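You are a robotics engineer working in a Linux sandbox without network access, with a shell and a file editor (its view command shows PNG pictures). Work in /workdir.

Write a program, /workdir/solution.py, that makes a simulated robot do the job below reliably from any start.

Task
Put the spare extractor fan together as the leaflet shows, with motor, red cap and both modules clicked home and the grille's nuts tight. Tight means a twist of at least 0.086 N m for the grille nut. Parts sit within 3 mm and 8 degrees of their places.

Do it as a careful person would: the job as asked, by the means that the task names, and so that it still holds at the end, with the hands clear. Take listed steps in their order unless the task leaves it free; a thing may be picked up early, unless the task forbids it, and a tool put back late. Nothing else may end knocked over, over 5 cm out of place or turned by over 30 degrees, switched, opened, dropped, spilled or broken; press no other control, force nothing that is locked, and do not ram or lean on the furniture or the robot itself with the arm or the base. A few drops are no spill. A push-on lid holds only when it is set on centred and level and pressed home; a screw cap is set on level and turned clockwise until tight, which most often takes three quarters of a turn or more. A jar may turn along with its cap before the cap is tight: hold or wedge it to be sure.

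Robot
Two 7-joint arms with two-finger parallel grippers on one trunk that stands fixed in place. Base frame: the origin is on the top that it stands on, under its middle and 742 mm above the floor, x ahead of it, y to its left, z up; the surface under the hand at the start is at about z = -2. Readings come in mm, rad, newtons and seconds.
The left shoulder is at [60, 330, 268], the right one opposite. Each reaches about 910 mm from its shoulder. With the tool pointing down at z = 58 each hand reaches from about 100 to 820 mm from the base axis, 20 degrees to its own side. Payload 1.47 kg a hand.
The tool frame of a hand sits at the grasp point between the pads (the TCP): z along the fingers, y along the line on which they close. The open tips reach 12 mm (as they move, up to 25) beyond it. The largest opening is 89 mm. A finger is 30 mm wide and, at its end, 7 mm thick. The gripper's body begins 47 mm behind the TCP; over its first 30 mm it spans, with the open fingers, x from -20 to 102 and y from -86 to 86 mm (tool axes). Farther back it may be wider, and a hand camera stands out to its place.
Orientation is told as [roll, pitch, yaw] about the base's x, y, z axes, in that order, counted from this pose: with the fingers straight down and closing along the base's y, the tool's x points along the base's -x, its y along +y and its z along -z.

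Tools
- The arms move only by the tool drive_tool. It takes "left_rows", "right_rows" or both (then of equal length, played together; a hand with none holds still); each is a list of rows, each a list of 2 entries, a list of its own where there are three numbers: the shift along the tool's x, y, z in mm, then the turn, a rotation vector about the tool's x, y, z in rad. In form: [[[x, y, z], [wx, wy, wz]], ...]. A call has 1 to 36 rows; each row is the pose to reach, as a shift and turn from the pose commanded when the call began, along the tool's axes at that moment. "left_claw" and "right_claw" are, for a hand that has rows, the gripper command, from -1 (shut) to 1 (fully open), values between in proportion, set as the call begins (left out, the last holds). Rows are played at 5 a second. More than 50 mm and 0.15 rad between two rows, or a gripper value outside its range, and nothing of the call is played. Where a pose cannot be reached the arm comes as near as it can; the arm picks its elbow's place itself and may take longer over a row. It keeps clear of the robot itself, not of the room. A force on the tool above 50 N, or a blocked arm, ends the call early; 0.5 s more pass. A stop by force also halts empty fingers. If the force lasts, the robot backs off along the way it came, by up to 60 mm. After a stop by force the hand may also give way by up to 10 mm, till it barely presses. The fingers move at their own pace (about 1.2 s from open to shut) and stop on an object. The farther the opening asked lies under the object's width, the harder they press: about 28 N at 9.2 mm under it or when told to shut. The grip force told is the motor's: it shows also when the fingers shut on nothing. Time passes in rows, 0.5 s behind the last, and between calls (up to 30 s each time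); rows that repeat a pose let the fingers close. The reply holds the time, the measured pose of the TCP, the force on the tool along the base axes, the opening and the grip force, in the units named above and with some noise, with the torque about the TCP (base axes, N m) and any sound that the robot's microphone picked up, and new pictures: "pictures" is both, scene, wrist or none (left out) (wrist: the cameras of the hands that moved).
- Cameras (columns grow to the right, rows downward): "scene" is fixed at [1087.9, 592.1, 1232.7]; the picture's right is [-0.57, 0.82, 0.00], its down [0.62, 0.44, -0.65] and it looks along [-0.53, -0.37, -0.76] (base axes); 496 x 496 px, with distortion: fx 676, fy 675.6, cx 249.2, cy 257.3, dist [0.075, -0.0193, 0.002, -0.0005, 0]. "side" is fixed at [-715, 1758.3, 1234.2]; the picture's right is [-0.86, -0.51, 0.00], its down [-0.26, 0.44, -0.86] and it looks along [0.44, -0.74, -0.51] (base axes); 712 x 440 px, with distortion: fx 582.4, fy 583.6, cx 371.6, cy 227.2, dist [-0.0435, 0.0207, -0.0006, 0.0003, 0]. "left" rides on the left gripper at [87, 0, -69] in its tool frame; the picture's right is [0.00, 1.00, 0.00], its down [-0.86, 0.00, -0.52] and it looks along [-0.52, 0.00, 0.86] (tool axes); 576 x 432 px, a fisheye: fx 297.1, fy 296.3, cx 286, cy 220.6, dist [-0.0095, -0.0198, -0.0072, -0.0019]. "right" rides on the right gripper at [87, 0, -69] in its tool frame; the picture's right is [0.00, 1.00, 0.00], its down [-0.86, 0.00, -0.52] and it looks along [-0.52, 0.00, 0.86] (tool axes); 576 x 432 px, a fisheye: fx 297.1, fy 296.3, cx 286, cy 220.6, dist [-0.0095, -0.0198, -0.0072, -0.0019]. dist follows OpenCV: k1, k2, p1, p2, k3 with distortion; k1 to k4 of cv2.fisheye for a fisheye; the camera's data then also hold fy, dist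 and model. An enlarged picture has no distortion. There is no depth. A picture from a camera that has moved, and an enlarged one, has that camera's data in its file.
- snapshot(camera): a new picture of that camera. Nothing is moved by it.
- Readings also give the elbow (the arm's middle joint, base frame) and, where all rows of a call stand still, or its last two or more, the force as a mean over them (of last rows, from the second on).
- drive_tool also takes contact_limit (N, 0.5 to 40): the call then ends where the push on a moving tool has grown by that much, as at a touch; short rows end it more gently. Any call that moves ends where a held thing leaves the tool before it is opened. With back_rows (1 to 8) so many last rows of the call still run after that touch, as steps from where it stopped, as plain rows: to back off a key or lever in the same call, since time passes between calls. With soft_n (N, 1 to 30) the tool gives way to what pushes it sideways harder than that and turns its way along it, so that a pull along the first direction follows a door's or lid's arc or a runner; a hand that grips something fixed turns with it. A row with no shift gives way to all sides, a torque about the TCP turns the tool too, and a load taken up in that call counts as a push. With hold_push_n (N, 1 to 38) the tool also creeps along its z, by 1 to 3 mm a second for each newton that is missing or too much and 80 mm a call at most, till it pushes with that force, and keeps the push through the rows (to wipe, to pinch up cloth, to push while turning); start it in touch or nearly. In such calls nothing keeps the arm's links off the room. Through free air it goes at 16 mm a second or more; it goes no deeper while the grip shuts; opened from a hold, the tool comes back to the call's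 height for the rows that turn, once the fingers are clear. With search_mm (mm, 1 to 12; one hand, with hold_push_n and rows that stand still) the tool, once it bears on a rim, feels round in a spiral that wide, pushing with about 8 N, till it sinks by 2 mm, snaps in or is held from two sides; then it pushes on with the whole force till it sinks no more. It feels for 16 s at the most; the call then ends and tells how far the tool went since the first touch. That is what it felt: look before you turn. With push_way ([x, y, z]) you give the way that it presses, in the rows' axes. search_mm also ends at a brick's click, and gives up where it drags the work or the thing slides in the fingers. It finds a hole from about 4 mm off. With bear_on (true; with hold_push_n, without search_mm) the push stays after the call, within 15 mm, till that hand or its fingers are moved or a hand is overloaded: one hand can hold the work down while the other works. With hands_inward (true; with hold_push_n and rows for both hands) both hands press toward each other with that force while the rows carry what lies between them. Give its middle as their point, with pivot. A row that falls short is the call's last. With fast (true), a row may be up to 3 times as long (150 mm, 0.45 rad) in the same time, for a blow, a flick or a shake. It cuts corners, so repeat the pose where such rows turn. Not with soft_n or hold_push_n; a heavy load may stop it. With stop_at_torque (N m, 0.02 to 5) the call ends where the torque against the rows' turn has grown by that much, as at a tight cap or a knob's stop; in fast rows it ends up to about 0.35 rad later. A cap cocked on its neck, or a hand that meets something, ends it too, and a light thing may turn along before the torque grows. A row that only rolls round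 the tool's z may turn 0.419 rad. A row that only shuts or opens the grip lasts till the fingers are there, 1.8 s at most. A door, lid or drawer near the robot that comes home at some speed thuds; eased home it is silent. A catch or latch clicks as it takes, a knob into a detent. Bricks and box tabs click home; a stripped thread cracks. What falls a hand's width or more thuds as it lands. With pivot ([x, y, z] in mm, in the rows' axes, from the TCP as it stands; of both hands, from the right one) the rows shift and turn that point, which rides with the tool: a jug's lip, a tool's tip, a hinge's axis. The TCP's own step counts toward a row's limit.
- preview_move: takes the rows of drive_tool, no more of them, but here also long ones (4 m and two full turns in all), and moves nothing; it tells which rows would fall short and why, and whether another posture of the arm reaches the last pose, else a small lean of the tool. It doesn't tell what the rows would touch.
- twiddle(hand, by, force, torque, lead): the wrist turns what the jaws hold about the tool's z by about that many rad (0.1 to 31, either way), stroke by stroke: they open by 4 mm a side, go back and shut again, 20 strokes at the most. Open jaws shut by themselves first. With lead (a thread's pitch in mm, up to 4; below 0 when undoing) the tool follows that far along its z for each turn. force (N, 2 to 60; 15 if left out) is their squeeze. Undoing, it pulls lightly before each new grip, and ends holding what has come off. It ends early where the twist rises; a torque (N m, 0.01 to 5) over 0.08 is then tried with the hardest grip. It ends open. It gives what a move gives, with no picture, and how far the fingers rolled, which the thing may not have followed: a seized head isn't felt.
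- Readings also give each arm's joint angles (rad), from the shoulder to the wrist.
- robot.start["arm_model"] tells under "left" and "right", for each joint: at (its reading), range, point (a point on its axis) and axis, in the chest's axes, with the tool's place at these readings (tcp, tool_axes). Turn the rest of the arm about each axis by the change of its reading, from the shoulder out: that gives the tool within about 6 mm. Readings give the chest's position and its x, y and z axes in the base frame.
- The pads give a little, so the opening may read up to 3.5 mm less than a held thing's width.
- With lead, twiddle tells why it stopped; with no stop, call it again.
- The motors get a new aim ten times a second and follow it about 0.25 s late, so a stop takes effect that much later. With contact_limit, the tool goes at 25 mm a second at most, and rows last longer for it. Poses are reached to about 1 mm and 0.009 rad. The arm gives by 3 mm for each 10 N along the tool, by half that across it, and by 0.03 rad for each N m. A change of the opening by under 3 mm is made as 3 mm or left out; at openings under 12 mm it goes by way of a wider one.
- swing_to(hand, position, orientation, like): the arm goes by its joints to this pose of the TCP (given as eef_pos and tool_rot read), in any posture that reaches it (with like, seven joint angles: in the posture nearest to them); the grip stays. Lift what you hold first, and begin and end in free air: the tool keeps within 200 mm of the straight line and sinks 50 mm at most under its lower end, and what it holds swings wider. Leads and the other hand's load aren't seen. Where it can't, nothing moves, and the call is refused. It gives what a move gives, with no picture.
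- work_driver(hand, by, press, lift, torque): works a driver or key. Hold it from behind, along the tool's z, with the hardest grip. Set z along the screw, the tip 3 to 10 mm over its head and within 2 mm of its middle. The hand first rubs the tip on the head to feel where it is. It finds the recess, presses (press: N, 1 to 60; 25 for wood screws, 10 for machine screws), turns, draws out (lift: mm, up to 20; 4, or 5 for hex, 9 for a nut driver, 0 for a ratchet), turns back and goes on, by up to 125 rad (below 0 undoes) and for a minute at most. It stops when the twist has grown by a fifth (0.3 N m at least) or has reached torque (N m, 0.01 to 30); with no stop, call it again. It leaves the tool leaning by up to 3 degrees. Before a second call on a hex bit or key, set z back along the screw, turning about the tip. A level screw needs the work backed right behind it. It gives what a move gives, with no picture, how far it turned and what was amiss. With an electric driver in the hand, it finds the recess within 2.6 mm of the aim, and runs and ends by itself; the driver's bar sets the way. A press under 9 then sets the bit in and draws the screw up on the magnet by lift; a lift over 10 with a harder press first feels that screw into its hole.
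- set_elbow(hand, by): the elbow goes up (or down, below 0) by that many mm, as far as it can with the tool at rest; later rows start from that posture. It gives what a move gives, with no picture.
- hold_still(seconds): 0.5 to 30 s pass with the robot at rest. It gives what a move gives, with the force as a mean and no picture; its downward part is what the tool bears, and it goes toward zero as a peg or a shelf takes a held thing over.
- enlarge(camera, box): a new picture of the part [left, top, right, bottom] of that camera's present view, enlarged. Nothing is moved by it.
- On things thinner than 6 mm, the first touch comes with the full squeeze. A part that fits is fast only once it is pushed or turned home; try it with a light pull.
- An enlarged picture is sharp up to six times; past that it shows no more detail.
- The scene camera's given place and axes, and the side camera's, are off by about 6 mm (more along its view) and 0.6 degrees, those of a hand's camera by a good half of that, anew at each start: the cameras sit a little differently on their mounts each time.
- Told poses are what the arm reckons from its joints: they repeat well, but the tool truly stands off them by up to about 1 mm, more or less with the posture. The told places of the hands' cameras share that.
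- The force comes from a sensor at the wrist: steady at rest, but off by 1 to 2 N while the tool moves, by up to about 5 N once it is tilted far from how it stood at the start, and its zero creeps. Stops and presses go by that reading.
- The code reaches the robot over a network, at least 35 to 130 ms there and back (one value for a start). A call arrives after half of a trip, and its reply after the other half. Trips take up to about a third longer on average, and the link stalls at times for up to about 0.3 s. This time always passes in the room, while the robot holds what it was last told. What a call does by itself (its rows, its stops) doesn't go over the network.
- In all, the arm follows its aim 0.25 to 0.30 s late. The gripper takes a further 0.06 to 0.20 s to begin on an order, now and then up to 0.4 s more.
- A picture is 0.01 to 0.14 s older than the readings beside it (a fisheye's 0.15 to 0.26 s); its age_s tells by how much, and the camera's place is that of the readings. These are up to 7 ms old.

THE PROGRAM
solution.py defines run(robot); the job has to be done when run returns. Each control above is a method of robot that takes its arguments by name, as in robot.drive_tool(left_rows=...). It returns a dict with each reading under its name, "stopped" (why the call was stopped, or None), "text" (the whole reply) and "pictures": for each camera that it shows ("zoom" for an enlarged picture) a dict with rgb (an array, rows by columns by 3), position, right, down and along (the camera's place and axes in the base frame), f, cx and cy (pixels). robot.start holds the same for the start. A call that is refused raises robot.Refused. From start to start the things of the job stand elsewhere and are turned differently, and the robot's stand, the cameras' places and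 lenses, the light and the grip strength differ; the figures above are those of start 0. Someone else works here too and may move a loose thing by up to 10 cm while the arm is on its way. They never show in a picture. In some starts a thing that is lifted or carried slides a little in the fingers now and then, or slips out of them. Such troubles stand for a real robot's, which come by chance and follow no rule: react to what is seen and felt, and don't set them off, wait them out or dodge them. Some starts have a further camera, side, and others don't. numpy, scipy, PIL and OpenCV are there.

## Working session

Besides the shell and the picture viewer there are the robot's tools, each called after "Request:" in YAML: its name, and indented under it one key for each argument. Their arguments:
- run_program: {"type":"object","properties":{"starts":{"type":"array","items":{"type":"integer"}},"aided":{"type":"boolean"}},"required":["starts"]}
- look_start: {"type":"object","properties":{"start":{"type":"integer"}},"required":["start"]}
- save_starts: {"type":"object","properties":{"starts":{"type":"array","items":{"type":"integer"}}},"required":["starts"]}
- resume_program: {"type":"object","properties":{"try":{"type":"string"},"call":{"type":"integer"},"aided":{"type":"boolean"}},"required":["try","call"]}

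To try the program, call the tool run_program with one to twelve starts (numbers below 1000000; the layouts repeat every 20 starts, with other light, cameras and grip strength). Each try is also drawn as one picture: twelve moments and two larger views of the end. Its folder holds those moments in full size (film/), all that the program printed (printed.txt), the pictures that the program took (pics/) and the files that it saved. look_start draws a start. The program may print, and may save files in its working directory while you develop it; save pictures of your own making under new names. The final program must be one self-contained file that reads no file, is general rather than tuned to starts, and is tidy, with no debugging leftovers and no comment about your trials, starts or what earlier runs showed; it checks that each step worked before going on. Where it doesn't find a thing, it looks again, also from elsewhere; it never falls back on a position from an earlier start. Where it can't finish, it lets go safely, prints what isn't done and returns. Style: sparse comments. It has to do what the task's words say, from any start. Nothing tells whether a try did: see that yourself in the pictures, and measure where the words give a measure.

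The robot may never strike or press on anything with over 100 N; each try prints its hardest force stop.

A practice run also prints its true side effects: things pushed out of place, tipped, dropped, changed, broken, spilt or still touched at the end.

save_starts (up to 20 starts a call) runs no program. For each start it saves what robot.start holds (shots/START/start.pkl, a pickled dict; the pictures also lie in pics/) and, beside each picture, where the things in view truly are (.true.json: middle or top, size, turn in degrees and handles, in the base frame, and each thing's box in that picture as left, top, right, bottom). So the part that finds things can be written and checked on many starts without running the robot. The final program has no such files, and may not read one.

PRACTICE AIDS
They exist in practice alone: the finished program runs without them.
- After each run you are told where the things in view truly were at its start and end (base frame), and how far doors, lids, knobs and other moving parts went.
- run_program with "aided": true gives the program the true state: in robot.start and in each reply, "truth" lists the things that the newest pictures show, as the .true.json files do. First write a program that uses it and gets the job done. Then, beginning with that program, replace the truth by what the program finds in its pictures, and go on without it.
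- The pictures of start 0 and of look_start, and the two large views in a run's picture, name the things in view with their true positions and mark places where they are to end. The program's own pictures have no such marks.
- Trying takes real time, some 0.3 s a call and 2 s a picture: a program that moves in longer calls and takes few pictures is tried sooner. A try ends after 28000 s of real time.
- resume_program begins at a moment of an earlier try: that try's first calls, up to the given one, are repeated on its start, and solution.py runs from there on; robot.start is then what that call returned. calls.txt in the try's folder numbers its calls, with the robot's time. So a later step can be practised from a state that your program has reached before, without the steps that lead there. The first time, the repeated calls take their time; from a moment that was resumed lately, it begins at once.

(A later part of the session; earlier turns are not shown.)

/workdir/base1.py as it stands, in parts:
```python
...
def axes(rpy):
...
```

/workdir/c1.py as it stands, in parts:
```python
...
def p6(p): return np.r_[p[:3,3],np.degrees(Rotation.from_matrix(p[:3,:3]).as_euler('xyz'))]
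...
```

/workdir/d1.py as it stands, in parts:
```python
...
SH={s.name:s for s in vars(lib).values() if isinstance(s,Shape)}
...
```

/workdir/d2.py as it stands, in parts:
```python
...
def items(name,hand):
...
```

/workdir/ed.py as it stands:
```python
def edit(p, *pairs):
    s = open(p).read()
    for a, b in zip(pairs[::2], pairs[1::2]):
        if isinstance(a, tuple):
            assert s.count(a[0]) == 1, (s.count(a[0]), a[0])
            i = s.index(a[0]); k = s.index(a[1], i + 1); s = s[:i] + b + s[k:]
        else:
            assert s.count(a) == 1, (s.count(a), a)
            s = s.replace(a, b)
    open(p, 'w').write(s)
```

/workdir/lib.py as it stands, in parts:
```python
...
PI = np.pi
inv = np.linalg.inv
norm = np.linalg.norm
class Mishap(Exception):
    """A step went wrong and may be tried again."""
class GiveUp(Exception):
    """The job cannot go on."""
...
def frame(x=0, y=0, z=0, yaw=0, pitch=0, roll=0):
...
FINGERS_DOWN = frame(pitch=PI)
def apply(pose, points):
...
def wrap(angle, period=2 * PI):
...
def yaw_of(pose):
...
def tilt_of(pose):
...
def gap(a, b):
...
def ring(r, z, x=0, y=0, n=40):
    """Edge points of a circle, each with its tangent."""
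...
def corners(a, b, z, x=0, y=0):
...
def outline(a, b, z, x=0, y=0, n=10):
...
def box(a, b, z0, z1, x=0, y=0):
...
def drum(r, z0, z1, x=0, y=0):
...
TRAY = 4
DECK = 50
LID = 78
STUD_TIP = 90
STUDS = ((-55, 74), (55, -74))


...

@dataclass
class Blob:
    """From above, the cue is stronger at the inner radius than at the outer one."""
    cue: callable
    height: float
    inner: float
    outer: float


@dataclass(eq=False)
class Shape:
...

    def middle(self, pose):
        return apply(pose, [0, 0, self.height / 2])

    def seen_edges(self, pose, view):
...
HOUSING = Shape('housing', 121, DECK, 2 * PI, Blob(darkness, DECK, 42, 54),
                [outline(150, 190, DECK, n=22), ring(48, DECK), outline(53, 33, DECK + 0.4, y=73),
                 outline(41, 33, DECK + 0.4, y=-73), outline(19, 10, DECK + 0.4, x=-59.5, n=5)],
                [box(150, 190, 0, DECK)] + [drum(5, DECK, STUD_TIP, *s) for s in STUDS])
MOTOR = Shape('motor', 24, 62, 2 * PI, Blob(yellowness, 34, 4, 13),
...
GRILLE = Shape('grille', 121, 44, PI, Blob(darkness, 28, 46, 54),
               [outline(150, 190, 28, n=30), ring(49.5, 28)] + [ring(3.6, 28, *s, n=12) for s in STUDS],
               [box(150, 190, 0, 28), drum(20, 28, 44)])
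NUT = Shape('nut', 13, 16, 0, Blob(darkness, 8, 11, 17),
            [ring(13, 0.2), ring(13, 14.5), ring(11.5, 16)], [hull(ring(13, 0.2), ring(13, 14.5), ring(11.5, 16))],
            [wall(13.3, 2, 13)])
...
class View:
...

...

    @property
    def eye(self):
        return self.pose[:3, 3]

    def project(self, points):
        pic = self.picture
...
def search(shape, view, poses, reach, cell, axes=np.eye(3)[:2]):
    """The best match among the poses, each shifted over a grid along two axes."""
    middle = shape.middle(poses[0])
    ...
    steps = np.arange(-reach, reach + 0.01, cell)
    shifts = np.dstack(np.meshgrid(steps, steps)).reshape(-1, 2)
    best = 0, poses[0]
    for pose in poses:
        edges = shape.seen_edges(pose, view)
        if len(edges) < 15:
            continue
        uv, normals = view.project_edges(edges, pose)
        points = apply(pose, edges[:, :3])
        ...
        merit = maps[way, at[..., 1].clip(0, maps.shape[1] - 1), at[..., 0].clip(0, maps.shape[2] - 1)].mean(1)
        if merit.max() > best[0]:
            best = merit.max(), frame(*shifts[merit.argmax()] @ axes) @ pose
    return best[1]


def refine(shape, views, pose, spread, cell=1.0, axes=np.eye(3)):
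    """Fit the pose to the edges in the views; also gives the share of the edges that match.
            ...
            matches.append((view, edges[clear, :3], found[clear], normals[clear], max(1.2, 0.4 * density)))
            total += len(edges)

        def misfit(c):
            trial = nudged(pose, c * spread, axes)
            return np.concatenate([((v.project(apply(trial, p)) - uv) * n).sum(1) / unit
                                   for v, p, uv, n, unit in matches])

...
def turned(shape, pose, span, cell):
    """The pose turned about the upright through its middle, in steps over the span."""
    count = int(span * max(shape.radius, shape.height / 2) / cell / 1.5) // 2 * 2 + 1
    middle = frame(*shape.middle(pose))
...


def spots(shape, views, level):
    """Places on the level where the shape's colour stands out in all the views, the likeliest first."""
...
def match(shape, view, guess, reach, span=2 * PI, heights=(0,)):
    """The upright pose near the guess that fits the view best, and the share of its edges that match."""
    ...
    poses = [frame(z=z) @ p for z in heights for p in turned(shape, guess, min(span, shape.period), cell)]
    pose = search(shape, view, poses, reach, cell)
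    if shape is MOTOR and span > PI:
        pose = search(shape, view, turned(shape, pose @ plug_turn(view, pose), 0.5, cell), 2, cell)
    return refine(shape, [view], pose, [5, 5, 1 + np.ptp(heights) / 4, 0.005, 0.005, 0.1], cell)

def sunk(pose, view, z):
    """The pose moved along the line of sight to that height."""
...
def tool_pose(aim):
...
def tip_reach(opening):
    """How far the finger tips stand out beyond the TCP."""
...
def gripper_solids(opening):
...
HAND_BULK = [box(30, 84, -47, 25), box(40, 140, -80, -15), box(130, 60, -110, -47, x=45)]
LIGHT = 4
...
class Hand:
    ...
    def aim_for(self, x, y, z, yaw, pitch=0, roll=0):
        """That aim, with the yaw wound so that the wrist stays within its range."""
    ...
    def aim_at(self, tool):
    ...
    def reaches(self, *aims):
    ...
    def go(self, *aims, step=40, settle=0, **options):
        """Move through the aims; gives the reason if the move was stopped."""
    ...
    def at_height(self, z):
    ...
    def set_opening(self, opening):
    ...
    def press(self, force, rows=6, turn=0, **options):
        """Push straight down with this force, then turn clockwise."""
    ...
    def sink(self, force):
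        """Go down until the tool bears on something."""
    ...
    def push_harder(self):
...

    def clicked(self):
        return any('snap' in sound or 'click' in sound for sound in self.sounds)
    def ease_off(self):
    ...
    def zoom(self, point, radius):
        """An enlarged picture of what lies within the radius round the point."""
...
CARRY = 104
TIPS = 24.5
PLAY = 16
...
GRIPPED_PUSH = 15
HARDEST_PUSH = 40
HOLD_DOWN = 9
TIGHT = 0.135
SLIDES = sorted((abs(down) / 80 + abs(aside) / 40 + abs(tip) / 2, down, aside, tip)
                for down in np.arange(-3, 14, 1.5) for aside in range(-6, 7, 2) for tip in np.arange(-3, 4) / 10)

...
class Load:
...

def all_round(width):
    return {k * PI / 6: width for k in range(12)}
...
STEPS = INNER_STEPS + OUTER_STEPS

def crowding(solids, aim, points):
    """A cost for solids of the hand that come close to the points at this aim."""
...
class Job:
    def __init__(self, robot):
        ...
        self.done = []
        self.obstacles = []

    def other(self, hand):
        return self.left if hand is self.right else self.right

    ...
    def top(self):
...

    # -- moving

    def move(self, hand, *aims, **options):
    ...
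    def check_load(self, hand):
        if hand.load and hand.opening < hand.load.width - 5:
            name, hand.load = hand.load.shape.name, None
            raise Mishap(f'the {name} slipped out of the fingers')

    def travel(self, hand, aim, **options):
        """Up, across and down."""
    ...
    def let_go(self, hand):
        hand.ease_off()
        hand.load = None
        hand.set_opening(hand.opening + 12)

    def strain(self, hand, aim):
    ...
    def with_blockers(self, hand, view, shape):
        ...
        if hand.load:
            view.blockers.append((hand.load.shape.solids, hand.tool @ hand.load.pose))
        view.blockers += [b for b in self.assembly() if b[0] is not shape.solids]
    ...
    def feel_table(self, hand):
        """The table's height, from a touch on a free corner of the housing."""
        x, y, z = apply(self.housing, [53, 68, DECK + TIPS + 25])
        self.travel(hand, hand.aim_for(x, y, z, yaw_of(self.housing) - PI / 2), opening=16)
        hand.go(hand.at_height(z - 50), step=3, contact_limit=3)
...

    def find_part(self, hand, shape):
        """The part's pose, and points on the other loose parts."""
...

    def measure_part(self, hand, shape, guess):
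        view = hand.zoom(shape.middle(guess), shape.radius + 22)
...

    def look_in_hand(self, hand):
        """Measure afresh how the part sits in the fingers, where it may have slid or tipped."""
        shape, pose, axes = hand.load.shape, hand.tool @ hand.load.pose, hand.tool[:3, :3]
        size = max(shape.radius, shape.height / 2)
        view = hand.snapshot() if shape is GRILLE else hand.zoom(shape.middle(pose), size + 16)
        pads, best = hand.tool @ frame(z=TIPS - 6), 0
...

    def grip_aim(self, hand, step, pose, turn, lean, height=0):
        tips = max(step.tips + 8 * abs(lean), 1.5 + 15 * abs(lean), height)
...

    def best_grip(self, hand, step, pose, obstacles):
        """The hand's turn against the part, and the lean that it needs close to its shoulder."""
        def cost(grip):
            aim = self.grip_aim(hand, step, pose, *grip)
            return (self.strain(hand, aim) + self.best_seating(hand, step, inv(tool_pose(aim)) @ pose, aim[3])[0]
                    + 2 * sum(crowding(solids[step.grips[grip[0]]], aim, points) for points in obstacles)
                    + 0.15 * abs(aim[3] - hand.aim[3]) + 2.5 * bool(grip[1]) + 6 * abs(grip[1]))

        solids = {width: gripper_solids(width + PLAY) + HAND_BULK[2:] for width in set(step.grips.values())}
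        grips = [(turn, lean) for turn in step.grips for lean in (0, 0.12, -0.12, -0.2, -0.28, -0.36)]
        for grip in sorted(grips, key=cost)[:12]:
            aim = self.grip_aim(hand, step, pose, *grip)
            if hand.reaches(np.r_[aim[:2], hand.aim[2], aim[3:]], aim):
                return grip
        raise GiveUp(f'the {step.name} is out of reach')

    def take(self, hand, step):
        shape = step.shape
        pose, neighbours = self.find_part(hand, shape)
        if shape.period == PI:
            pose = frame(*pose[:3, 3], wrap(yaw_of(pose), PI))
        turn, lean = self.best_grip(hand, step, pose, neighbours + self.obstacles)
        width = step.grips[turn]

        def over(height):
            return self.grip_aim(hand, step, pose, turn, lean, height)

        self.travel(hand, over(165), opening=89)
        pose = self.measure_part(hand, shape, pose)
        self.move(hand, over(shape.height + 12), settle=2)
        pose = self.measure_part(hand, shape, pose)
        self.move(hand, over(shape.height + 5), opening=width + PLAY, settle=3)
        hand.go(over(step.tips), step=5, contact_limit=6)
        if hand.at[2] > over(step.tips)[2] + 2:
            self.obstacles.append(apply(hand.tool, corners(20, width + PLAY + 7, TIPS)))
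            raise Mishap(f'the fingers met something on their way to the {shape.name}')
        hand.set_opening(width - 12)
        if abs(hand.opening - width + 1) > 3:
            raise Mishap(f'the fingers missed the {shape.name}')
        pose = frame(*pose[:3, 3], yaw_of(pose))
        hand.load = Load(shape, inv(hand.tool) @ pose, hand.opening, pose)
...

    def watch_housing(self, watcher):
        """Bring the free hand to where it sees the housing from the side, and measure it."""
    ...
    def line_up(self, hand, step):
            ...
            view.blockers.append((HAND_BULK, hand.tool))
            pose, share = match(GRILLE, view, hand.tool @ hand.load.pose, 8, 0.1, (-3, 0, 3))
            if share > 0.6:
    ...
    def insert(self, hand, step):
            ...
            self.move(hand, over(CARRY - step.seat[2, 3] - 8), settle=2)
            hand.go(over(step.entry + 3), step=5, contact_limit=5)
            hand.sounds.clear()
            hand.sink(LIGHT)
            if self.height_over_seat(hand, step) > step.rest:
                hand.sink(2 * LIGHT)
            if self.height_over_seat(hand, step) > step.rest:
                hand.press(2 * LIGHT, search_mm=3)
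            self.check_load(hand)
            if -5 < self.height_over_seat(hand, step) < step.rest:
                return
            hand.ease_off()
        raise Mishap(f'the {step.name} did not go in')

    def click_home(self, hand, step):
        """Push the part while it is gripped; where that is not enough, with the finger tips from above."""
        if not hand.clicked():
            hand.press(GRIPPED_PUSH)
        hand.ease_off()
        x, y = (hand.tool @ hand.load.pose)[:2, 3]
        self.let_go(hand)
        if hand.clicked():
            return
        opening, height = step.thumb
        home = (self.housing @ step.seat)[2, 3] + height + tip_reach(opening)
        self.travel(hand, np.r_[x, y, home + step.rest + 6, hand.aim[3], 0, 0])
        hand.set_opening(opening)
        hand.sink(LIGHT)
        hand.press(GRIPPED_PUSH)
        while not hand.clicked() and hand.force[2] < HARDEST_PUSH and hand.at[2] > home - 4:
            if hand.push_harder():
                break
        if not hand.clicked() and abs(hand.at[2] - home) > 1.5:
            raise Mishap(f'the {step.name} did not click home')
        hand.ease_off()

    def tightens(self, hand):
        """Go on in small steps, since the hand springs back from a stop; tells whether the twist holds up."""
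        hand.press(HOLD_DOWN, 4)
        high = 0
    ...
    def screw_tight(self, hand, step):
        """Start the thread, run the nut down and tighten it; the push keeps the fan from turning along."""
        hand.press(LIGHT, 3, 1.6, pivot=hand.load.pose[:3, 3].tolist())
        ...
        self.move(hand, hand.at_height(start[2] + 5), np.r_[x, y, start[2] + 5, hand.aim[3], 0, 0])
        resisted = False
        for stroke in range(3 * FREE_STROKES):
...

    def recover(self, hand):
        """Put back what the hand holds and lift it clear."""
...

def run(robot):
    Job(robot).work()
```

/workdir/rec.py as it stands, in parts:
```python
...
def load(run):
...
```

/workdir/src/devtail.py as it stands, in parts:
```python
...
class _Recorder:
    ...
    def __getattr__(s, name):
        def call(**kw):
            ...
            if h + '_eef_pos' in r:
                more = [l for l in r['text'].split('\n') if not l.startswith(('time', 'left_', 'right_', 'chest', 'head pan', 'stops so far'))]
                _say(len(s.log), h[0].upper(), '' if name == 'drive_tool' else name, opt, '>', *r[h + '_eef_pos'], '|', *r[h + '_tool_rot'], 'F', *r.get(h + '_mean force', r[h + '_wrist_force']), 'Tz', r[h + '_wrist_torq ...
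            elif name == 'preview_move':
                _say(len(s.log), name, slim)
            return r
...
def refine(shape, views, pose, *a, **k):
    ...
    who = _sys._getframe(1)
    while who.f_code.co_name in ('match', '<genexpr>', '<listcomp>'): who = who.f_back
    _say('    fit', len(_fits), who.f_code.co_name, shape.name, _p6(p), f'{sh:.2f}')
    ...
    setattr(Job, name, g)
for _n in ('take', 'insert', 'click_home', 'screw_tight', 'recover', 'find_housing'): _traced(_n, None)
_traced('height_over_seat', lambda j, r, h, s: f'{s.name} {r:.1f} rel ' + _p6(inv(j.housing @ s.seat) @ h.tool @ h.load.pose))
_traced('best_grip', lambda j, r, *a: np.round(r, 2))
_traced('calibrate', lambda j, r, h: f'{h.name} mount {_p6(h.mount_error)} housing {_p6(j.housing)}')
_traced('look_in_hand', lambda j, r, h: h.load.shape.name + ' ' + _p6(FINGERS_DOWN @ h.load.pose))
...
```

```bash
cd /workdir && cat > /tmp/e.py <<'EOF'
from ed import edit
edit('src/b_models.py',
'''    def middle(self, pose):''', '''    @property
    def size(self):
        return max(self.radius, self.height / 2)

    def middle(self, pose):''',
'''                [box(150, 190, 0, DECK)] + [drum(5, DECK, STUD_TIP, *s) for s in STUDS])''',
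'''                [box(27, 190, 0, DECK, x=x) for x in (-61.5, 61.5)] + [box(150, 47, 0, DECK, y=y) for y in (-71.5, 71.5)]
                + [drum(5, DECK, STUD_TIP, *s) for s in STUDS])''')
edit('src/c_view.py',
'''    """The best match among the poses, each shifted over a grid along two axes."""''',
'''    """The poses, each shifted along the axes to where it matches best, the best first."""''',
'''    shifts = np.dstack(np.meshgrid(steps, steps)).reshape(-1, 2)
    best = 0, poses[0]
''', '''    shifts = np.stack(np.meshgrid(*[steps] * len(axes)), -1).reshape(-1, len(axes))
    found = [(0, poses[0])]
''',
'''        if merit.max() > best[0]:
            best = merit.max(), frame(*shifts[merit.argmax()] @ axes) @ pose
    return best[1]
''', '''        found.append((merit.max(), frame(*shifts[merit.argmax()] @ axes) @ pose))
    return [pose for _, pose in sorted(found, key=lambda entry: -entry[0])]
''',
'max(shape.radius, shape.height / 2)', 'shape.size')
edit('src/d_find.py',
'pose = search(shape, view, poses, reach, cell)', 'pose = search(shape, view, poses, reach, cell)[0]',
'0.5, cell), 2, cell)', '0.5, cell), 2, cell)[0]',
'''def sunk(''', '''def attitudes(shape):
    """Turns that cover all the ways in which the shape may lie; wide things only lean."""
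    step = min(PI / 12, 14 / shape.size)
    spins = np.arange(0, shape.period - step / 2, step) if 0 < shape.period <= PI else [0]
    for tilt in np.arange(0, (PI if shape.size < 40 else LEANING) + 0.01, step):
        for way in np.linspace(0, 2 * PI, max(1, round(2 * PI * np.sin(tilt) / step)), endpoint=False):
            yield from (frame(yaw=way, pitch=tilt) @ frame(yaw=spin) for spin in spins)


def match_any_way(shape, views, guess):
    """The pose near the guess, upright or not, that fits the views best, and the share of its edges that match."""
    cell, reach = max(1.2, shape.size / 16), 24 + shape.size / 3
    poses = [frame(*shape.middle(guess)) @ turn @ frame(z=-shape.height / 2) for turn in attitudes(shape)]
    fits = []
    for first, second in zip(views, views[1:] + views[:1]):
        for pose in search(shape, first, poses, reach, cell)[:12]:
            ray = shape.middle(pose) - first.eye
            pose = search(shape, second, [pose], reach, cell, np.array([ray / norm(ray)]))[0]
            for coarse in (cell, cell, 1):
                pose, share = refine(shape, views, pose, [5, 5, 5, 0.2, 0.2, 0.2], coarse, pose[:3, :3])
            fits.append((pose, share))
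    return max(fits, key=lambda fit: (fit[1] - 0.55) * sum(len(shape.seen_edges(fit[0], view)) for view in views))


def sunk(''')
edit('src/b_models.py', 'STUD_TIP = 90\n', 'STUD_TIP = 90\nLEANING = 0.55\n')
edit('src/f_job.py',
'''def all_round(width):''', '''@dataclass
class Grip:
    """A way to take a part: the tool's pose against it, its width there, and a cost."""
    tool: np.ndarray
    width: float
    cost: float


def all_round(width):''',
'''def crowding(''', '''def standing_grips(step):
    """Grips with which the part can be put in; close to its shoulder the hand has to lean."""
    for turn, width in step.grips.items():
        for lean in (0, 0.12, -0.12, -0.2, -0.28, -0.36):
            tips = frame(0, 0, max(step.tips + 8 * abs(lean), 1.5 + 15 * abs(lean)), turn, lean)
            yield Grip(tips @ frame(z=TIPS) @ FINGERS_DOWN, width, 2.5 * bool(lean) + 6 * abs(lean))


def lying_grips(step, pose):
    """Grips across a part that has tipped over. The hand can raise only the end on its camera's side."""
    x, y, _ = apply(pose, [0, 0, 15])
    z = apply(pose, [0, 0, min(15, step.shape.height / 2)])[2]
    lowest = apply(pose, np.vstack(step.shape.edges)[:, :3])[:, 2].min()
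    for turn, width in (step.grips if step.shape.period == PI else all_round(step.grips[0])).items():
        closing = (pose @ frame(yaw=turn))[:3, 1]
        yaw = np.arctan2(-closing[0], closing[1])
        tilt = tilt_of(frame(pitch=TIPPING) @ frame(yaw=-yaw) @ pose)
        for lean in (0, -0.22):
            tips = frame(x, y, z, yaw, lean) @ frame(z=max(-12, lowest + 2 - 15 * lean - z))
            yield Grip(inv(pose) @ tips @ frame(z=TIPS) @ FINGERS_DOWN, width, 8 * abs(closing[2]) + 2 * (tilt + lean))


def crowding(''',
'''TIGHT = 0.135
''', '''TIGHT = 0.135
TIPPING = 1.35
''',
'''        self.obstacles = []

''', '''        self.obstacles = []
        self.lost_at = None

''',
'''    # -- moving
''', '''    def roof(self):
        return LID if self.top()[0] is GRILLE else DECK

    def free_corner(self, hand):
        """A flat place on top of the fan, on the hand's side."""
        places = apply(self.housing, [[53, 68, self.roof()], [-53, -68, self.roof()]])
        return max(places, key=lambda place: place[1] * hand.side)

    def fan_points(self):
        """Points on the fan that the fingers should keep clear of."""
        points = [outline(150, 190, z, n=14)[:, :3] for z in range(self.roof() - 6, 0, -20)]
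        points += [np.c_[STUDS, [z, z]] for z in (60, 75, STUD_TIP)]
        points += [apply(s.seat, ring(min(s.shape.radius, 19), s.shape.height - 4)[:, :3]) for s in self.done]
        return apply(self.housing, np.vstack(points))

    def sits(self, step, pose):
        """Whether a part with this pose has gone into its seat."""
        seat = self.housing @ step.seat
        return gap(pose, seat) < 4.5 and tilt_of(pose) < 0.12 and -5 < pose[2, 3] - seat[2, 3] < step.rest

    # -- moving
''',
('''            name, hand.load = hand.load.shape.name, None''', '''    def travel('''),
'''            name, self.lost_at, hand.load = hand.load.shape.name, hand.held(), None
            raise Mishap(f'the {name} slipped out of the fingers')

''',
'''        hand.ease_off()
        hand.load = None
        hand.set_opening(hand.opening + 12)''', '''        hand.ease_off()
        if hand.load:
            self.lost_at, hand.load = hand.held(), None
        hand.set_opening(hand.opening + 12)''',
'hand.load.shape.solids, hand.tool @ hand.load.pose', 'hand.load.shape.solids, hand.held()',
'''        x, y, z = apply(self.housing, [53, 68, DECK + TIPS + 25])
''', '''        x, y, z = apply(self.housing, [53, 68, DECK + TIPS + 25])
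''',
('''    def find_part(''', '''    def look_in_hand('''),
'''    def inspect(self, hand, shape, guess):
        """The pose of a part that may lie in any way, from close views all round; None if it is not there."""
        x, y, z = shape.middle(guess)
        above = [x, y, max(z + 110, hand.table + 150) + shape.size / 4]
        aims = [hand.aim_for(*apply(frame(*above, yaw), [-80, 0, 0]), yaw) for yaw in np.arange(12) * PI / 6]
        views = {}
        for aim in sorted(aims, key=lambda aim: self.strain(hand, aim)):
            if self.strain(hand, aim) < 5 and all(abs(wrap(aim[3] - yaw)) > 1.9 for yaw in views) and hand.reaches(aim):
                self.travel(hand, aim, opening=89)
                views[aim[3]] = self.with_blockers(hand, hand.zoom(shape.middle(guess), shape.size + 38), shape)
        if len(views) < 2:
            return None
        pose, share = match_any_way(shape, list(views.values()), guess)
        return pose if share > 0.65 else None

    def pick_out(self, hand, step, views):
        """The part's pose if it is at one of the places that the views suggest."""
        shape, places = step.shape, spots(step.shape, views, hand.table + TRAY)
        if self.lost_at is None:
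            fits = []
            for spot in places:
                fits.append(match(shape, hand.zoom(shape.middle(spot), shape.radius + 40), spot, 28))
                if fits[-1][1] > 0.75:
                    return fits[-1][0]
            places = [spot for spot, _ in sorted(zip(places, fits), key=lambda entry: -entry[1][1])]
        else:
            places += [spot for spot in spots(shape, views, hand.table + self.roof())
                       if gap(spot, self.housing) < HOUSING.radius] + [self.housing @ step.seat]
            places.sort(key=lambda place: gap(place, self.lost_at))
        taken = [self.housing @ other.seat for other in self.done if other.shape is shape]
        for place in places[:4]:
            pose = self.inspect(hand, shape, place)
            if pose is not None and all(gap(pose, seat) > 15 for seat in taken):
                return pose
        return None

    def find_part(self, hand, step):
        """The part's pose, and points on the other loose parts."""
        for views in self.survey(hand, 230):
            if self.lost_at is not None:
                self.locate_housing(hand, views[0])
            views = [self.with_blockers(hand, view, step.shape) for view in views]
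            pose = self.pick_out(hand, step, views)
            if pose is not None:
                loose = {s.shape for s in STEPS if s not in self.done} - {GRILLE}
                return pose, [apply(place, ring(other.radius, min(other.height, 35))[:, :3]) for other in loose
                              for place in spots(other, views, hand.table + TRAY)[:1 + (other is NUT)]
                              if gap(place, pose) > 30]
        raise GiveUp(f'the {step.name} was not found')

    def measure_part(self, hand, shape, guess):
        """The part's pose from one view; where it stands on something flat, that tells its distance."""
        view = self.with_blockers(hand, hand.zoom(shape.middle(guess), shape.size + 20), shape)
        pose, share = refine(shape, [view], match(shape, view, guess, 6, 0)[0], [3, 3, 3, 0.005, 0.005, 0.02])
        if share < 0.6:
            raise Mishap(f'the {shape.name} is not where it was')
        level = min(hand.table + np.array([0, TRAY, self.roof()]), key=lambda z: abs(z - pose[2, 3]))
        if tilt_of(pose) < 0.05 and abs(level - pose[2, 3]) < 4:
            return sunk(frame(*pose[:3, 3], yaw_of(pose)), view, level)
        return pose

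''',
'''        shape, pose, axes = hand.load.shape, hand.tool @ hand.load.pose, hand.tool[:3, :3]
        size = max(shape.radius, shape.height / 2)
''', '''        shape, pose, axes = hand.load.shape, hand.held(), hand.tool[:3, :3]
''', 'hand.zoom(shape.middle(pose), size + 16)', 'hand.zoom(shape.middle(pose), shape.size + 16)',
('''    def grip_aim(''', '''    def watch_housing('''),
'''    def best_grip(self, hand, step, pose, obstacles):
        def cost(grip):
            aim = hand.aim_at(pose @ grip.tool)
            total = grip.cost + self.strain(hand, aim) + 0.15 * abs(aim[3] - hand.aim[3]) + 4 * abs(aim[5])
            total += 2 * sum(crowding(solids[grip.width], aim, points) for points in obstacles)
            if standing:
                total += self.best_seating(hand, step, inv(grip.tool), aim[3])[0] + 20 * max(0, -0.4 - aim[4])
            return total

        standing = tilt_of(pose) < LEANING
        solids = {width: gripper_solids(width + PLAY) + HAND_BULK[2:] for width in set(step.grips.values())}
        for grip in sorted(standing_grips(step) if standing else lying_grips(step, pose), key=cost)[:20]:
            aim = hand.aim_at(pose @ grip.tool)
            if hand.reaches(np.r_[aim[:2], hand.aim[2], aim[3:]], aim):
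                return grip
        raise GiveUp(f'the {step.name} is out of reach')

    def take(self, hand, step, pose, neighbours):
        shape = step.shape
        if shape.period == PI and abs(yaw_of(pose)) > PI / 2:
            pose = pose @ frame(yaw=PI)
        grip = self.best_grip(hand, step, pose, [*neighbours, *self.obstacles, self.fan_points()])
        standing = tilt_of(pose) < LEANING
        depth = shape.height - step.tips if standing else 35

        def over(height):
            tool = pose @ grip.tool
            between_fingers = [0, 0, 1] - tool[2, 1] * tool[:3, 1]
            return hand.aim_at(frame(*height * between_fingers) @ tool)

        self.travel(hand, over(150), opening=89)
        pose = self.measure_part(hand, shape, pose)
        self.move(hand, over(depth + 12), settle=2)
        pose = self.measure_part(hand, shape, pose)
        self.move(hand, over(depth + 5), opening=grip.width + PLAY, settle=3)
        if hand.go(over(0), step=5, contact_limit=6) and hand.at[2] > over(2 if self.lost_at is None else 8)[2]:
            self.obstacles.append(apply(hand.tool, corners(20, grip.width + PLAY + 7, TIPS)))
            raise Mishap(f'the fingers met something on their way to the {shape.name}')
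        hand.set_opening(grip.width - 12)
        if not -4 < hand.opening - grip.width < (2 if standing else 6):
            raise Mishap(f'the fingers missed the {shape.name}')
        hand.load = Load(shape, inv(hand.tool) @ pose, hand.opening, pose)
        hand.load.pose[1, 3] -= apply(hand.load.pose, [0, 0, step.tips])[1]
        if standing:
            self.look_in_hand(hand)

    def set_upright(self, hand):
        """Set a part that was taken lying on top of the fan, where the hand has room to tip it up."""
        for yaw in hand.side * np.array([1.57, 2, 1.15]):
            turn = min(([yaw, pitch] for pitch in np.linspace(0, TIPPING, 10)),
                       key=lambda turn: tilt_of(tool_pose([0, 0, 0, *turn]) @ hand.load.pose))
            foot = apply(tool_pose([0, 0, 0, *turn]) @ hand.load.pose, [0, 0, 10])
            above, near, down = (hand.aim_for(*self.free_corner(hand) - foot + [0, 0, z], *turn) for z in (110, 35, 0))
            if hand.reaches(hand.at_height(above[2]), above, down):
                self.move(hand, hand.at_height(above[2]), above, near, step=25, settle=2)
                hand.go(down, step=3, contact_limit=3)
                hand.press(2)
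                self.let_go(hand)
                self.move(hand, above, hand.aim_for(*above[:2], 220, yaw))
                return
        raise Mishap(f'there is no room to set the {hand.load.shape.name} upright')

    def fetch(self, hand, step):
        """Take the part, setting it upright first if it lies; leave it if it is in its seat already."""
        for _ in range(5):
            pose, neighbours = self.find_part(hand, step)
            if self.sits(step, pose):
                return
            self.take(hand, step, pose, neighbours)
            if tilt_of(pose) < LEANING:
                return
            self.set_upright(hand)
        raise GiveUp(f'the {step.name} does not stay upright')

    # -- putting in place

''',
'match(GRILLE, view, hand.tool @ hand.load.pose, 8', 'match(GRILLE, view, hand.held(), 8',
('''            hand.go(over(step.entry + 3), step=5, contact_limit=5)''', '''    def tightens('''),
'''            hand.go(over(step.entry + 3), step=5, contact_limit=5)
            self.check_load(hand)
            hand.sink(LIGHT)
            if not self.sits(step, hand.held()):
                hand.sink(2 * LIGHT)
            if not self.sits(step, hand.held()):
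                hand.press(2 * LIGHT, search_mm=3)
            self.check_load(hand)
            if self.sits(step, hand.held()):
                return
            hand.ease_off()
        raise Mishap(f'the {step.name} did not go in')

    def leave_in_seat(self, hand, step):
        """Push the part as far as the grip allows, or start its thread, and let it go."""
        if step.thumb and not hand.clicked():
            hand.press(GRIPPED_PUSH)
        elif step.shape is NUT:
            hand.press(LIGHT, 3, 1.6, pivot=hand.load.pose[:3, 3].tolist())
        self.let_go(hand)

    def click_home(self, hand, step):
        """Press the part with the finger tips from above until it clicks."""
        opening, height = step.thumb
        x, y, home = apply(self.housing @ step.seat, [0, 0, height + tip_reach(opening)])
        yaw = min((yaw_of(self.housing) + turn for turn in step.grips), key=lambda yaw: abs(wrap(yaw - hand.aim[3])))
        self.travel(hand, hand.aim_for(x, y, home + step.rest + 6, yaw))
        hand.set_opening(opening)
        hand.sink(LIGHT)
        hand.press(GRIPPED_PUSH)
        for _ in range(25):
            if hand.clicked() or hand.force[2] > HARDEST_PUSH or hand.at[2] < home - 4 or hand.push_harder():
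                break
        if not hand.clicked() and abs(hand.at[2] - home) > 1.5:
            raise Mishap(f'the {step.name} did not click home')
        hand.ease_off()

''',
('''        """Start the thread, run''', '''        resisted = False'''),
'''        """Run the nut down and tighten it; the push keeps the fan from turning along."""
        def over(nut, height):
            x, y = nut[:2, 3]
            yaw = np.arctan2(y - hand.shoulder[1], x - hand.shoulder[0]) + 0.15 * hand.side
            return hand.aim_for(x, y, hand.table + LID + height + TIPS, yaw)

        nut = self.housing @ step.seat @ frame(z=5)
        self.travel(hand, np.r_[over(nut, 24)[:3], hand.aim[3], 0, 0], opening=60)
        start = over(self.measure_part(hand, NUT, nut, loose=False), 6)
''',
'def measure_part(self, hand, shape, guess):', 'def measure_part(self, hand, shape, guess, loose=True):',
'if tilt_of(pose) < 0.05 and abs(level', 'if loose and tilt_of(pose) < 0.05 and abs(level',
('''    def recover(''', '''def run(robot)'''),
'''    # -- the course of the job

    def recover(self, hand):
        """Put back what the hand holds and lift it clear."""
        try:
            hand.ease_off()
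            if hand.load:
                aim = hand.aim_at(hand.load.origin @ inv(hand.load.pose))
                self.travel(hand, aim + [0, 0, CARRY, 0, 0, 0], step=25)
                hand.go(aim - [0, 0, 5, 0, 0, 0], step=4, contact_limit=3)
                hand.press(2)
        except (Mishap, self.robot.Refused) as trouble:
            print(f'While putting a part back: {trouble}.')
        self.let_go(hand)
        hand.go(hand.at_height(max(hand.aim[2], 190)), settle=2)

    def persist(self, name, action, hand, *details):
        """Do the action with the other hand out of the way, and again after a mishap."""
        for _ in range(7):
            try:
                self.park(self.other(hand))
                return action(hand, *details)
            except (Mishap, self.robot.Refused) as trouble:
                print(f'Trying the {name} again: {trouble}.')
                self.recover(hand)
        raise GiveUp(f'the {name} went wrong too often')

    def fit(self, hand, step):
        self.fetch(hand, step)
        hand.sounds.clear()
        if hand.load:
            self.insert(hand, step)
            self.leave_in_seat(hand, step)
        if step.thumb and not hand.clicked():
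            self.click_home(hand, step)
        elif step.shape is NUT:
            self.screw_tight(hand, step)
        hand.go(hand.at_height(190), settle=2)
        self.done.append(step)
        self.lost_at, self.obstacles = None, []

    def work(self):
        try:
            for hand in (self.right, self.left):
                self.persist('calibration', self.calibrate, hand)
            for step in STEPS:
                self.persist(step.name, self.fit, self.left if step in INNER_STEPS else self.right, step)
            print('The fan is put together.')
        except (GiveUp, self.robot.Refused) as reason:
            print(f'Stopped: {reason}. Not done:', ', '.join(s.name for s in STEPS if s not in self.done))
        for hand in (self.left, self.right):
            try:
                self.recover(hand)
                self.park(hand)
            except (Mishap, self.robot.Refused) as trouble:
                print(f'While drawing back: {trouble}.')


''')
edit('src/e_hand.py', '''    def clicked(self):''', '''    def held(self):
        """The pose of the part in the fingers."""
        return self.tool @ self.load.pose

    def clicked(self):''')
edit('src/devtail.py', "'recover', 'find_housing')", "'recover', 'find_housing', 'fit', 'set_upright')",
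("_traced('height_over_seat'", "_traced('calibrate'"),
'''_traced('sits', lambda j, r, s, p: f'{s.name} {r} rel ' + _p6(inv(j.housing @ s.seat) @ p))
_traced('best_grip', lambda j, r, h, s, p, o: f'{r.width} ' + _p6(p @ r.tool @ FINGERS_DOWN))
_any = match_any_way
def match_any_way(shape, views, guess):
    t = _time.process_time(); p, sh = _any(shape, views, guess)
    _say('    fit', len(_fits), 'inspect', shape.name, _p6(p), 'tilt', round(np.degrees(tilt_of(p))), 'cpu', round(_time.process_time() - t), f'{sh:.2f}')
    _fits.append(('inspect', shape.name, guess, p, sh, [(v.picture.get('call'), v.pose, v.blockers) for v in views]))
    return p, sh
''', '''    while who.f_code.co_name in''', '''    if who.f_code.co_name == 'match_any_way': return p, sh
    while who.f_code.co_name in''', "'head pan', 'stops so far'", "'head pan', 'stops so far', 'left joints', 'right joints'",
"_say(len(s.log), name, slim)", "_say(len(s.log), name, r['text'][:150])")
EOF
PYTHONPATH=. python3 /tmp/e.py; ./build.sh; python3 -c "import lib"; grep -n "tool @ hand.load.pose\|height_over_seat\|grip_aim" lib.py; cat sm.py
```

```text
"""sm.py run... : one compact line per stage"""
import sys,re
for run in sys.argv[1:]:
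    print('#####',run); out=[]; zs=None; last=None; stage=''; nst=0
    for l in open(f'runs/{run}/trace.txt'):
        l=l.rstrip()
        if l.startswith('=='):
            w=l.split(); stage=w[1]
            if stage in('take','recover','find_housing'): out.append(f'\n[{last}] '+(w[-1] if stage=='take' else stage)+':'); zs=None
            else: out.append('|')
        elif l.startswith('!!'): out.append('\n'+l)
        elif l.startswith('    fit'):
            w=l.split(); out.append(w[2][0 if w[2]!='locate_housing' else 7]+w[-1].lstrip('0'))
        elif l.startswith('  # best_grip'): out.append(re.sub(r'\s+',' ',l[14:]))
        elif l.startswith('  # calibrate'): out.append(l[14:])
        elif l.startswith('  # height'):
            h=float(l.split(' rel ')[0].split()[-1])
            if zs is None: zs=z-h; out.append(f'h={h}')
        elif re.match(r'\d+ [LR] ',l):
            last=l.split()[0]; z=float(l.split('>')[1].split()[2]); F=l.split(' F ')[1].split()
            m=re.search(r'hold_push_n=(\S+)',l); snd=re.search(r'heard: (\S+)',l); st=re.search(r'stopped in row (\d+) \(\w+ hand\): (.{0,34})',l)
            if m and m[1]!='1' and stage!='screw_tight' and stage:
                out.append(f"p{m[1]}{'s' if 'search' in l else ''}:"+(f'{z-zs:.1f}' if zs is not None else '')+f'/{float(F[2]):.0f}N')
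            if m and 'rows=2 ' in l: out.append(F[4])
            if snd: out.append(snd[1].upper()+f'({pf:.0f}N z{z})')
            pf=float(F[2])
            if st and 'torque grew' in st[2]: out.append(f'T@{last}r{st[1]}={F[4]}')
            elif st and not('changed' in st[2] and stage in('','find_housing','click_home')): out.append(f'STOP@{last}({st[2][4:]})')
        elif not re.match(r'\d+ ',l) and not l.startswith('  #'): out.append('\n'+l)
    print(' '.join(out))
```

```bash
cd /workdir && cat > /tmp/e.py <<'EOF'
from ed import edit
edit('src/f_job.py', ("        yaw = min((yaw_of(self.housing) + turn", "        hand.set_opening(opening)"),
"        self.travel(hand, hand.aim_for(x, y, home + step.rest + 6, hand.aim[3]))\n")
edit('src/c_view.py', '''            if len(edges) < 15:
                return now, 0
''', '''            if len(edges) < 15:
                continue
''', '''            total += len(edges)

''', '''            total += len(edges)
        if len(matches) < min(len(views), 2):
            return now, 0

''')
edit('sm.py', "if stage in('take','recover','find_housing'): out.append(f'\\n[{last}] '+(w[-1] if stage=='take' else stage)+':'); zs=None",
"if stage in('fit','recover','find_housing','set_upright'): out.append(f'\\n[{last}] '*(stage!='recover')+(w[3] if stage=='fit' else stage)+':'); zs=None",
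"w=l.split(); out.append(w[2][0 if w[2]!='locate_housing' else 7]+w[-1].lstrip('0'))",
"w=l.split(); out.append(w[2][0 if w[2]!='locate_housing' else 7]+w[-1].lstrip('0')+(f'(f{w[1]} t{w[-4]})' if w[2]=='inspect' else ''))",
"out.append(re.sub(r'\\s+',' ',l[14:]))", "out.append('G['+','.join(str(round(float(v))) for v in l.split()[-3:])+']')",
("        elif l.startswith('  # height')", "        elif re.match"), '''        elif l.startswith('  # sits'):
            x,y,h=map(float,l.split(' rel ')[1].split()[:3])
            if stage=='insert' and zs is None: zs=z-h; out.append(f'h={h}')
            elif stage!='insert' and 'True' in l: out.append('SITS')
''', "if m and m[1]!='1' and", "if m and m[1]!='1' and (m[1]!='4' or float(F[2])>2.4) and")
EOF
PYTHONPATH=. python3 /tmp/e.py; cat > src/x5.py <<'EOF'


def _run(robot):
    job = Job(robot)
    rng = np.random.default_rng(int(abs(robot.start['left_eef_pos'][0]) * 10))
    dropped, insert = set(), job.insert

    def drop_first(hand, step):
        if step in dropped:
            return insert(hand, step)
        dropped.add(step)
        turn = job.best_seating(hand, step, hand.load.pose, hand.aim[3])[1]
        end = hand.aim_at(frame(z=CARRY - step.seat[2, 3]) @ job.housing @ step.seat @ turn @ inv(hand.load.pose))
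        up = hand.at_height(end[2]); f = rng.uniform(0, 1)
        job.move(hand, up, up + f * (end - up), step=25)
        hand.go(hand.aim + 20 * np.r_[(end - up)[:3], 0, 0, 0] / norm((end - up)[:3]), step=26, opening=hand.opening + 8, settle=6)
        job.lost_at, hand.load = hand.held(), None
        raise Mishap(f'TEST drop at {f:.1f}')

    job.insert = drop_first
    job.tightens = lambda hand: True
    screw = job.screw_tight
    for hand in (job.right, job.left):
        job.persist('calibration', job.calibrate, hand)
    global FREE_STROKES
    FREE_STROKES = 1
    for step in STEPS:
        hand = job.left if step in INNER_STEPS else job.right
        try:
            job.persist(step.name, job.fit, hand, step)
        except GiveUp as e:
            if 'get tight' in str(e):
                job.done.append(step)
            else:
                print('GIVEUP', e)
            job.recover(hand); job.lost_at = None; job.obstacles = []
_p2 = print
def print(*a, **k):
    if str(a[0]).startswith('Trying'): _print('!!', *a, file=_T, flush=True)
    else: _p2(*a, **k)
EOF
./build.sh src/devtail.py src/x5.py; python3 -m pyflakes lib.py 2>/dev/null; cat > d8.py <<'EOF'
from d1 import *
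A=pickle.load(open('/tmp/A.pkl','rb'))
for name,S in SH.items():
    F=[f for f in A if f['name']==name and f['run']=='019_start25' and f['who']=='measure_part']
    if not F: continue
    t=time.time(); p,sh=match_any_way(S,[F[0]['v'],F[2]['v']],frame(8,-6,3)@frame(*F[3]['p'][:3,3]))
    print(name,len(list(attitudes(S))),p6(p)-p6(F[3]['p']),round(sh,2),round(time.time()-t,1))
EOF
python3 d8.py
```

```text
motor 184 [-0.03 -0.12  0.06 -0.02  0.05  0.01] 0.98 2.4
impeller 57 [   0.47   -0.     -0.4     0.31    0.1  -102.84] 0.9 1.5
red cap 184 [-0.36 -0.98 -0.14 -0.58  2.38 -0.02] 0.78 2.5
timer module 2208 [   0.1     0.13   32.75 -179.56   -0.73 -179.99] 0.71 12.2
damp sensor module 2208 [ 0.14 -0.18 -0.22 -0.11  0.03 -0.08] 1.0 19.3
grille 1647 [ 0.05  0.08 -0.05 -0.12  0.05  0.01] 0.91 5.2
nut 184 [-0.2  -1.21 -0.96 -0.42  0.38 -0.  ] 0.95 2.1
```

Request:
run_program:
  starts: [1,3,6,8]
  aided: true

```text
start 1: the program ran to its end; ended at 2416 s after 1243 calls; force stops 0; side effects: none; picture: runs/021_start1/film.png
truly, at the start (base frame, mm): spare fan housing middle [336.0, -15.0, 43.0], turned -96.0 degrees; fan impeller middle [440.0, 342.0, 13.0], turned -93.0 degrees; fan grille middle [344.0, -273.0, 24.0], turned -92.0 degrees; fan motor middle [311.0, 233.0, 33.0], turned -93.0 degrees; impeller cap middle [317.0, 303.0, 10.0], turned -93.0 degrees; timer module middle [321.0, 373.0, 20.0], turned -93.0 degrees; damp sensor module middle [433.0, 226.0, 20.0], turned -93.0 degrees; grille nut middle [223.0, -219.0, 10.0], turned -92.0 degrees; grille nut middle [219.0, -319.0, 10.0], turned -92.0 degrees; fan parts tray middle [377.0, 294.0, 4.0], turned -93.0 degrees; fan leaflet middle [614.0, -10.0, 131.0], turned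 -92.0 degrees; fan cover tray middle [299.0, -272.0, 4.0], turned -92.0 degrees
truly, at the end (base frame, mm): spare fan housing middle [343.0, -16.0, 43.0], turned -119.0 degrees; fan impeller middle [344.0, -16.0, 27.0], turned -156.0 degrees; fan grille middle [323.0, -181.0, 56.0], turned -107.0 degrees; fan motor middle [302.0, 285.0, 21.0], turned 178.0 degrees; impeller cap middle [317.0, 309.0, 10.0], turned -87.0 degrees; timer module middle [424.0, 140.0, 10.0], turned -8.0 degrees; damp sensor module middle [411.0, 29.0, 66.0], turned -92.0 degrees; grille nut middle [220.0, -218.0, 10.0], turned -96.0 degrees; grille nut middle [219.0, -319.0, 10.0], turned -92.0 degrees; fan cover tray middle [299.0, -272.0, 4.0], turned -92.0 degrees; fan parts tray middle [377.0, 294.0, 4.0], turned -93.0 degrees
truly, parts that move: teal welcome box left outer wall turns from 90 (shut) to 0 (open) degrees: -0 at the start, -0 to -0 on the way, -0 at the end; teal welcome box left wall top turns from 90 (shut) to 0 (open) degrees: -0 at the start, -0 to -0 on the way, -0 at the end; teal welcome box left inner wall turns from 90 (shut) to 0 (open) degrees: -0 at the start, -0 to -0 on the way, -0 at the end
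GIVEUP the motor was not found
GIVEUP the red cap went wrong too often
GIVEUP the damp sensor module went wrong too often
While putting a part back: the left hand was stopped: out of reach.
GIVEUP the timer module went wrong too often
GIVEUP the grille went wrong too often
GIVEUP the first nut went wrong too often
GIVEUP the second nut went wrong too often
wall 3432 cpu 447

start 3: the program ran to its end; ended at 1127 s after 710 calls; force stops 0; side effects: fan nut0 on the floor; picture: runs/021_start3/film.png
truly, at the start (base frame, mm): spare fan housing middle [338.0, 48.0, 36.0], turned -88.0 degrees; fan impeller middle [387.0, 365.0, 6.0], turned -87.0 degrees; fan grille middle [335.0, -226.0, 17.0], turned -70.0 degrees; fan motor middle [270.0, 244.0, 26.0], turned -87.0 degrees; impeller cap middle [269.0, 314.0, 2.0], turned -87.0 degrees; timer module middle [266.0, 384.0, 12.0], turned -87.0 degrees; damp sensor module middle [392.0, 249.0, 12.0], turned -87.0 degrees; grille nut middle [202.0, -221.0, 3.0], turned -70.0 degrees; grille nut middle [236.0, -315.0, 3.0], turned -70.0 degrees; fan leaflet middle [596.0, 80.0, 123.0], turned -87.0 degrees; fan parts tray middle [329.0, 312.0, -3.0], turned -87.0 degrees; fan cover tray middle [292.0, -242.0, -3.0], turned -70.0 degrees
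truly, at the end (base frame, mm): spare fan housing middle [334.0, 42.0, 36.0], turned -88.0 degrees; fan impeller middle [387.0, 365.0, 6.0], turned -88.0 degrees; fan grille middle [332.0, -5.0, 71.0], turned -73.0 degrees; fan motor middle [326.0, 32.0, 31.0], turned -119.0 degrees; impeller cap middle [269.0, 314.0, 2.0], turned -88.0 degrees; timer module middle [252.0, 385.0, 12.0], turned -93.0 degrees; damp sensor module middle [391.0, 250.0, 12.0], turned -88.0 degrees; grille nut middle [-278.0, 23.0, -737.0], turned 30.0 degrees; grille nut middle [236.0, -315.0, 3.0], turned -70.0 degrees; fan leaflet middle [596.0, 80.0, 123.0], turned -87.0 degrees; fan parts tray middle [329.0, 313.0, -3.0], turned -88.0 degrees
truly, parts that move: teal welcome box left inner wall turns from 90 (shut) to 0 (open) degrees: -0 at the start, -0 to -0 on the way, -0 at the end
While putting a part back: the left hand was stopped: out of reach.
GIVEUP the motor went wrong too often
GIVEUP the impeller went wrong too often
GIVEUP the red cap went wrong too often
GIVEUP the damp sensor module went wrong too often
GIVEUP the timer module went wrong too often
While putting a part back: the right hand was stopped: out of reach.
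While putting a part back: the right hand was stopped: out of reach.
While putting a part back: the right hand was stopped: out of reach.
GIVEUP the grille went wrong too often
While putting a part back: the right hand was stopped: out of reach.
While putting a part back: the right hand was stopped: out of reach.
GIVEUP the first nut went wrong too often
GIVEUP the second nut went wrong too often
wall 1391 cpu 118

start 6: the program ran to its end; ended at 2661 s after 1817 calls; force stops 0; side effects: none; picture: runs/021_start6/film.png
truly, at the start (base frame, mm): spare fan housing middle [315.0, 93.0, 39.0], turned -95.0 degrees; fan impeller middle [424.0, 385.0, 9.0], turned -100.0 degrees; fan grille middle [337.0, -210.0, 20.0], turned -102.0 degrees; fan motor middle [283.0, 293.0, 29.0], turned -100.0 degrees; impeller cap middle [298.0, 361.0, 5.0], turned -100.0 degrees; timer module middle [310.0, 430.0, 15.0], turned -100.0 degrees; damp sensor module middle [403.0, 271.0, 15.0], turned -100.0 degrees; grille nut middle [227.0, -135.0, 6.0], turned -102.0 degrees; grille nut middle [206.0, -233.0, 6.0], turned -102.0 degrees; fan cover tray middle [293.0, -200.0, 0.0], turned -102.0 degrees; fan leaflet middle [596.0, 61.0, 126.0], turned -96.0 degrees; fan parts tray middle [356.0, 346.0, 0.0], turned -100.0 degrees
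truly, at the end (base frame, mm): spare fan housing middle [344.0, 127.0, 45.0], turned -136.0 degrees; fan impeller middle [422.0, 342.0, 9.0], turned -147.0 degrees; fan grille middle [286.0, -96.0, 27.0], turned -104.0 degrees; fan motor middle [342.0, 130.0, 35.0], turned -136.0 degrees; impeller cap middle [352.0, 278.0, 10.0], turned -111.0 degrees; timer module middle [396.0, 178.0, 57.0], turned -136.0 degrees; damp sensor module middle [289.0, 74.0, 55.0], turned -138.0 degrees; grille nut middle [178.0, -122.0, 6.0], turned -102.0 degrees; grille nut middle [331.0, 63.0, 59.0], turned 118.0 degrees; fan leaflet middle [602.0, 56.0, 126.0], turned -94.0 degrees; fan parts tray middle [355.0, 359.0, 0.0], turned -100.0 degrees; fan cover tray middle [285.0, -198.0, 0.0], turned -102.0 degrees
truly, parts that move: teal welcome box left outer wall turns from 90 (shut) to 0 (open) degrees: -0 at the start, -0 to -0 on the way, -0 at the end; teal welcome box left wall top turns from 90 (shut) to 0 (open) degrees: -0 at the start, -0 to -0 on the way, -0 at the end; teal welcome box left inner wall turns from 90 (shut) to 0 (open) degrees: -0 at the start, -0 to -0 on the way, -0 at the end
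GIVEUP the impeller was not found
GIVEUP the red cap was not found
GIVEUP the housing was not found
While putting a part back: the right hand was stopped: out of reach.
While putting a part back: the right hand was stopped: out of reach.
GIVEUP the grille went wrong too often
GIVEUP the first nut went wrong too often
solution.py:941: UserWarning: Gimbal lock detected. Setting third angle to zero since it is not possible to uniquely determine all angles.
  pose, share = match_any_way(shape, list(views.values()), guess)
GIVEUP the second nut went wrong too often
wall 3784 cpu 378

start 8: the program ran to its end; ended at 3617 s after 1747 calls; force stops 0; side effects: none; picture: runs/021_start8/film.png
truly, at the start (base frame, mm): spare fan housing middle [330.0, 64.0, 44.0], turned -95.0 degrees; fan impeller middle [394.0, 367.0, 14.0], turned -94.0 degrees; fan grille middle [339.0, -212.0, 25.0], turned -103.0 degrees; fan motor middle [263.0, 260.0, 34.0], turned -94.0 degrees; impeller cap middle [271.0, 330.0, 11.0], turned -94.0 degrees; timer module middle [276.0, 400.0, 21.0], turned -94.0 degrees; damp sensor module middle [385.0, 252.0, 21.0], turned -94.0 degrees; grille nut middle [230.0, -136.0, 11.0], turned -103.0 degrees; grille nut middle [207.0, -233.0, 11.0], turned -103.0 degrees; fan parts tray middle [330.0, 321.0, 5.0], turned -94.0 degrees; fan cover tray middle [295.0, -202.0, 5.0], turned -103.0 degrees; fan leaflet middle [597.0, 85.0, 132.0], turned -89.0 degrees
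truly, at the end (base frame, mm): spare fan housing middle [362.0, 68.0, 44.0], turned -102.0 degrees; fan impeller middle [364.0, 205.0, 25.0], turned -89.0 degrees; fan grille middle [273.0, -118.0, 31.0], turned -115.0 degrees; fan motor middle [346.0, 69.0, 28.0], turned -102.0 degrees; impeller cap middle [231.0, 244.0, 15.0], turned 110.0 degrees; timer module middle [242.0, 176.0, 17.0], turned -22.0 degrees; damp sensor module middle [475.0, 154.0, 11.0], turned 163.0 degrees; grille nut middle [177.0, -107.0, 11.0], turned -100.0 degrees; grille nut middle [264.0, -27.0, 54.0], turned 106.0 degrees; fan cover tray middle [271.0, -187.0, 5.0], turned -103.0 degrees; fan parts tray middle [331.0, 322.0, 5.0], turned -94.0 degrees
GIVEUP the motor was not found
GIVEUP the impeller went wrong too often
GIVEUP the red cap went wrong too often
GIVEUP the damp sensor module went wrong too often
GIVEUP the timer module went wrong too often
GIVEUP the grille went wrong too often
GIVEUP the first nut went wrong too often
GIVEUP the second nut was not found
wall 5204 cpu 593
```

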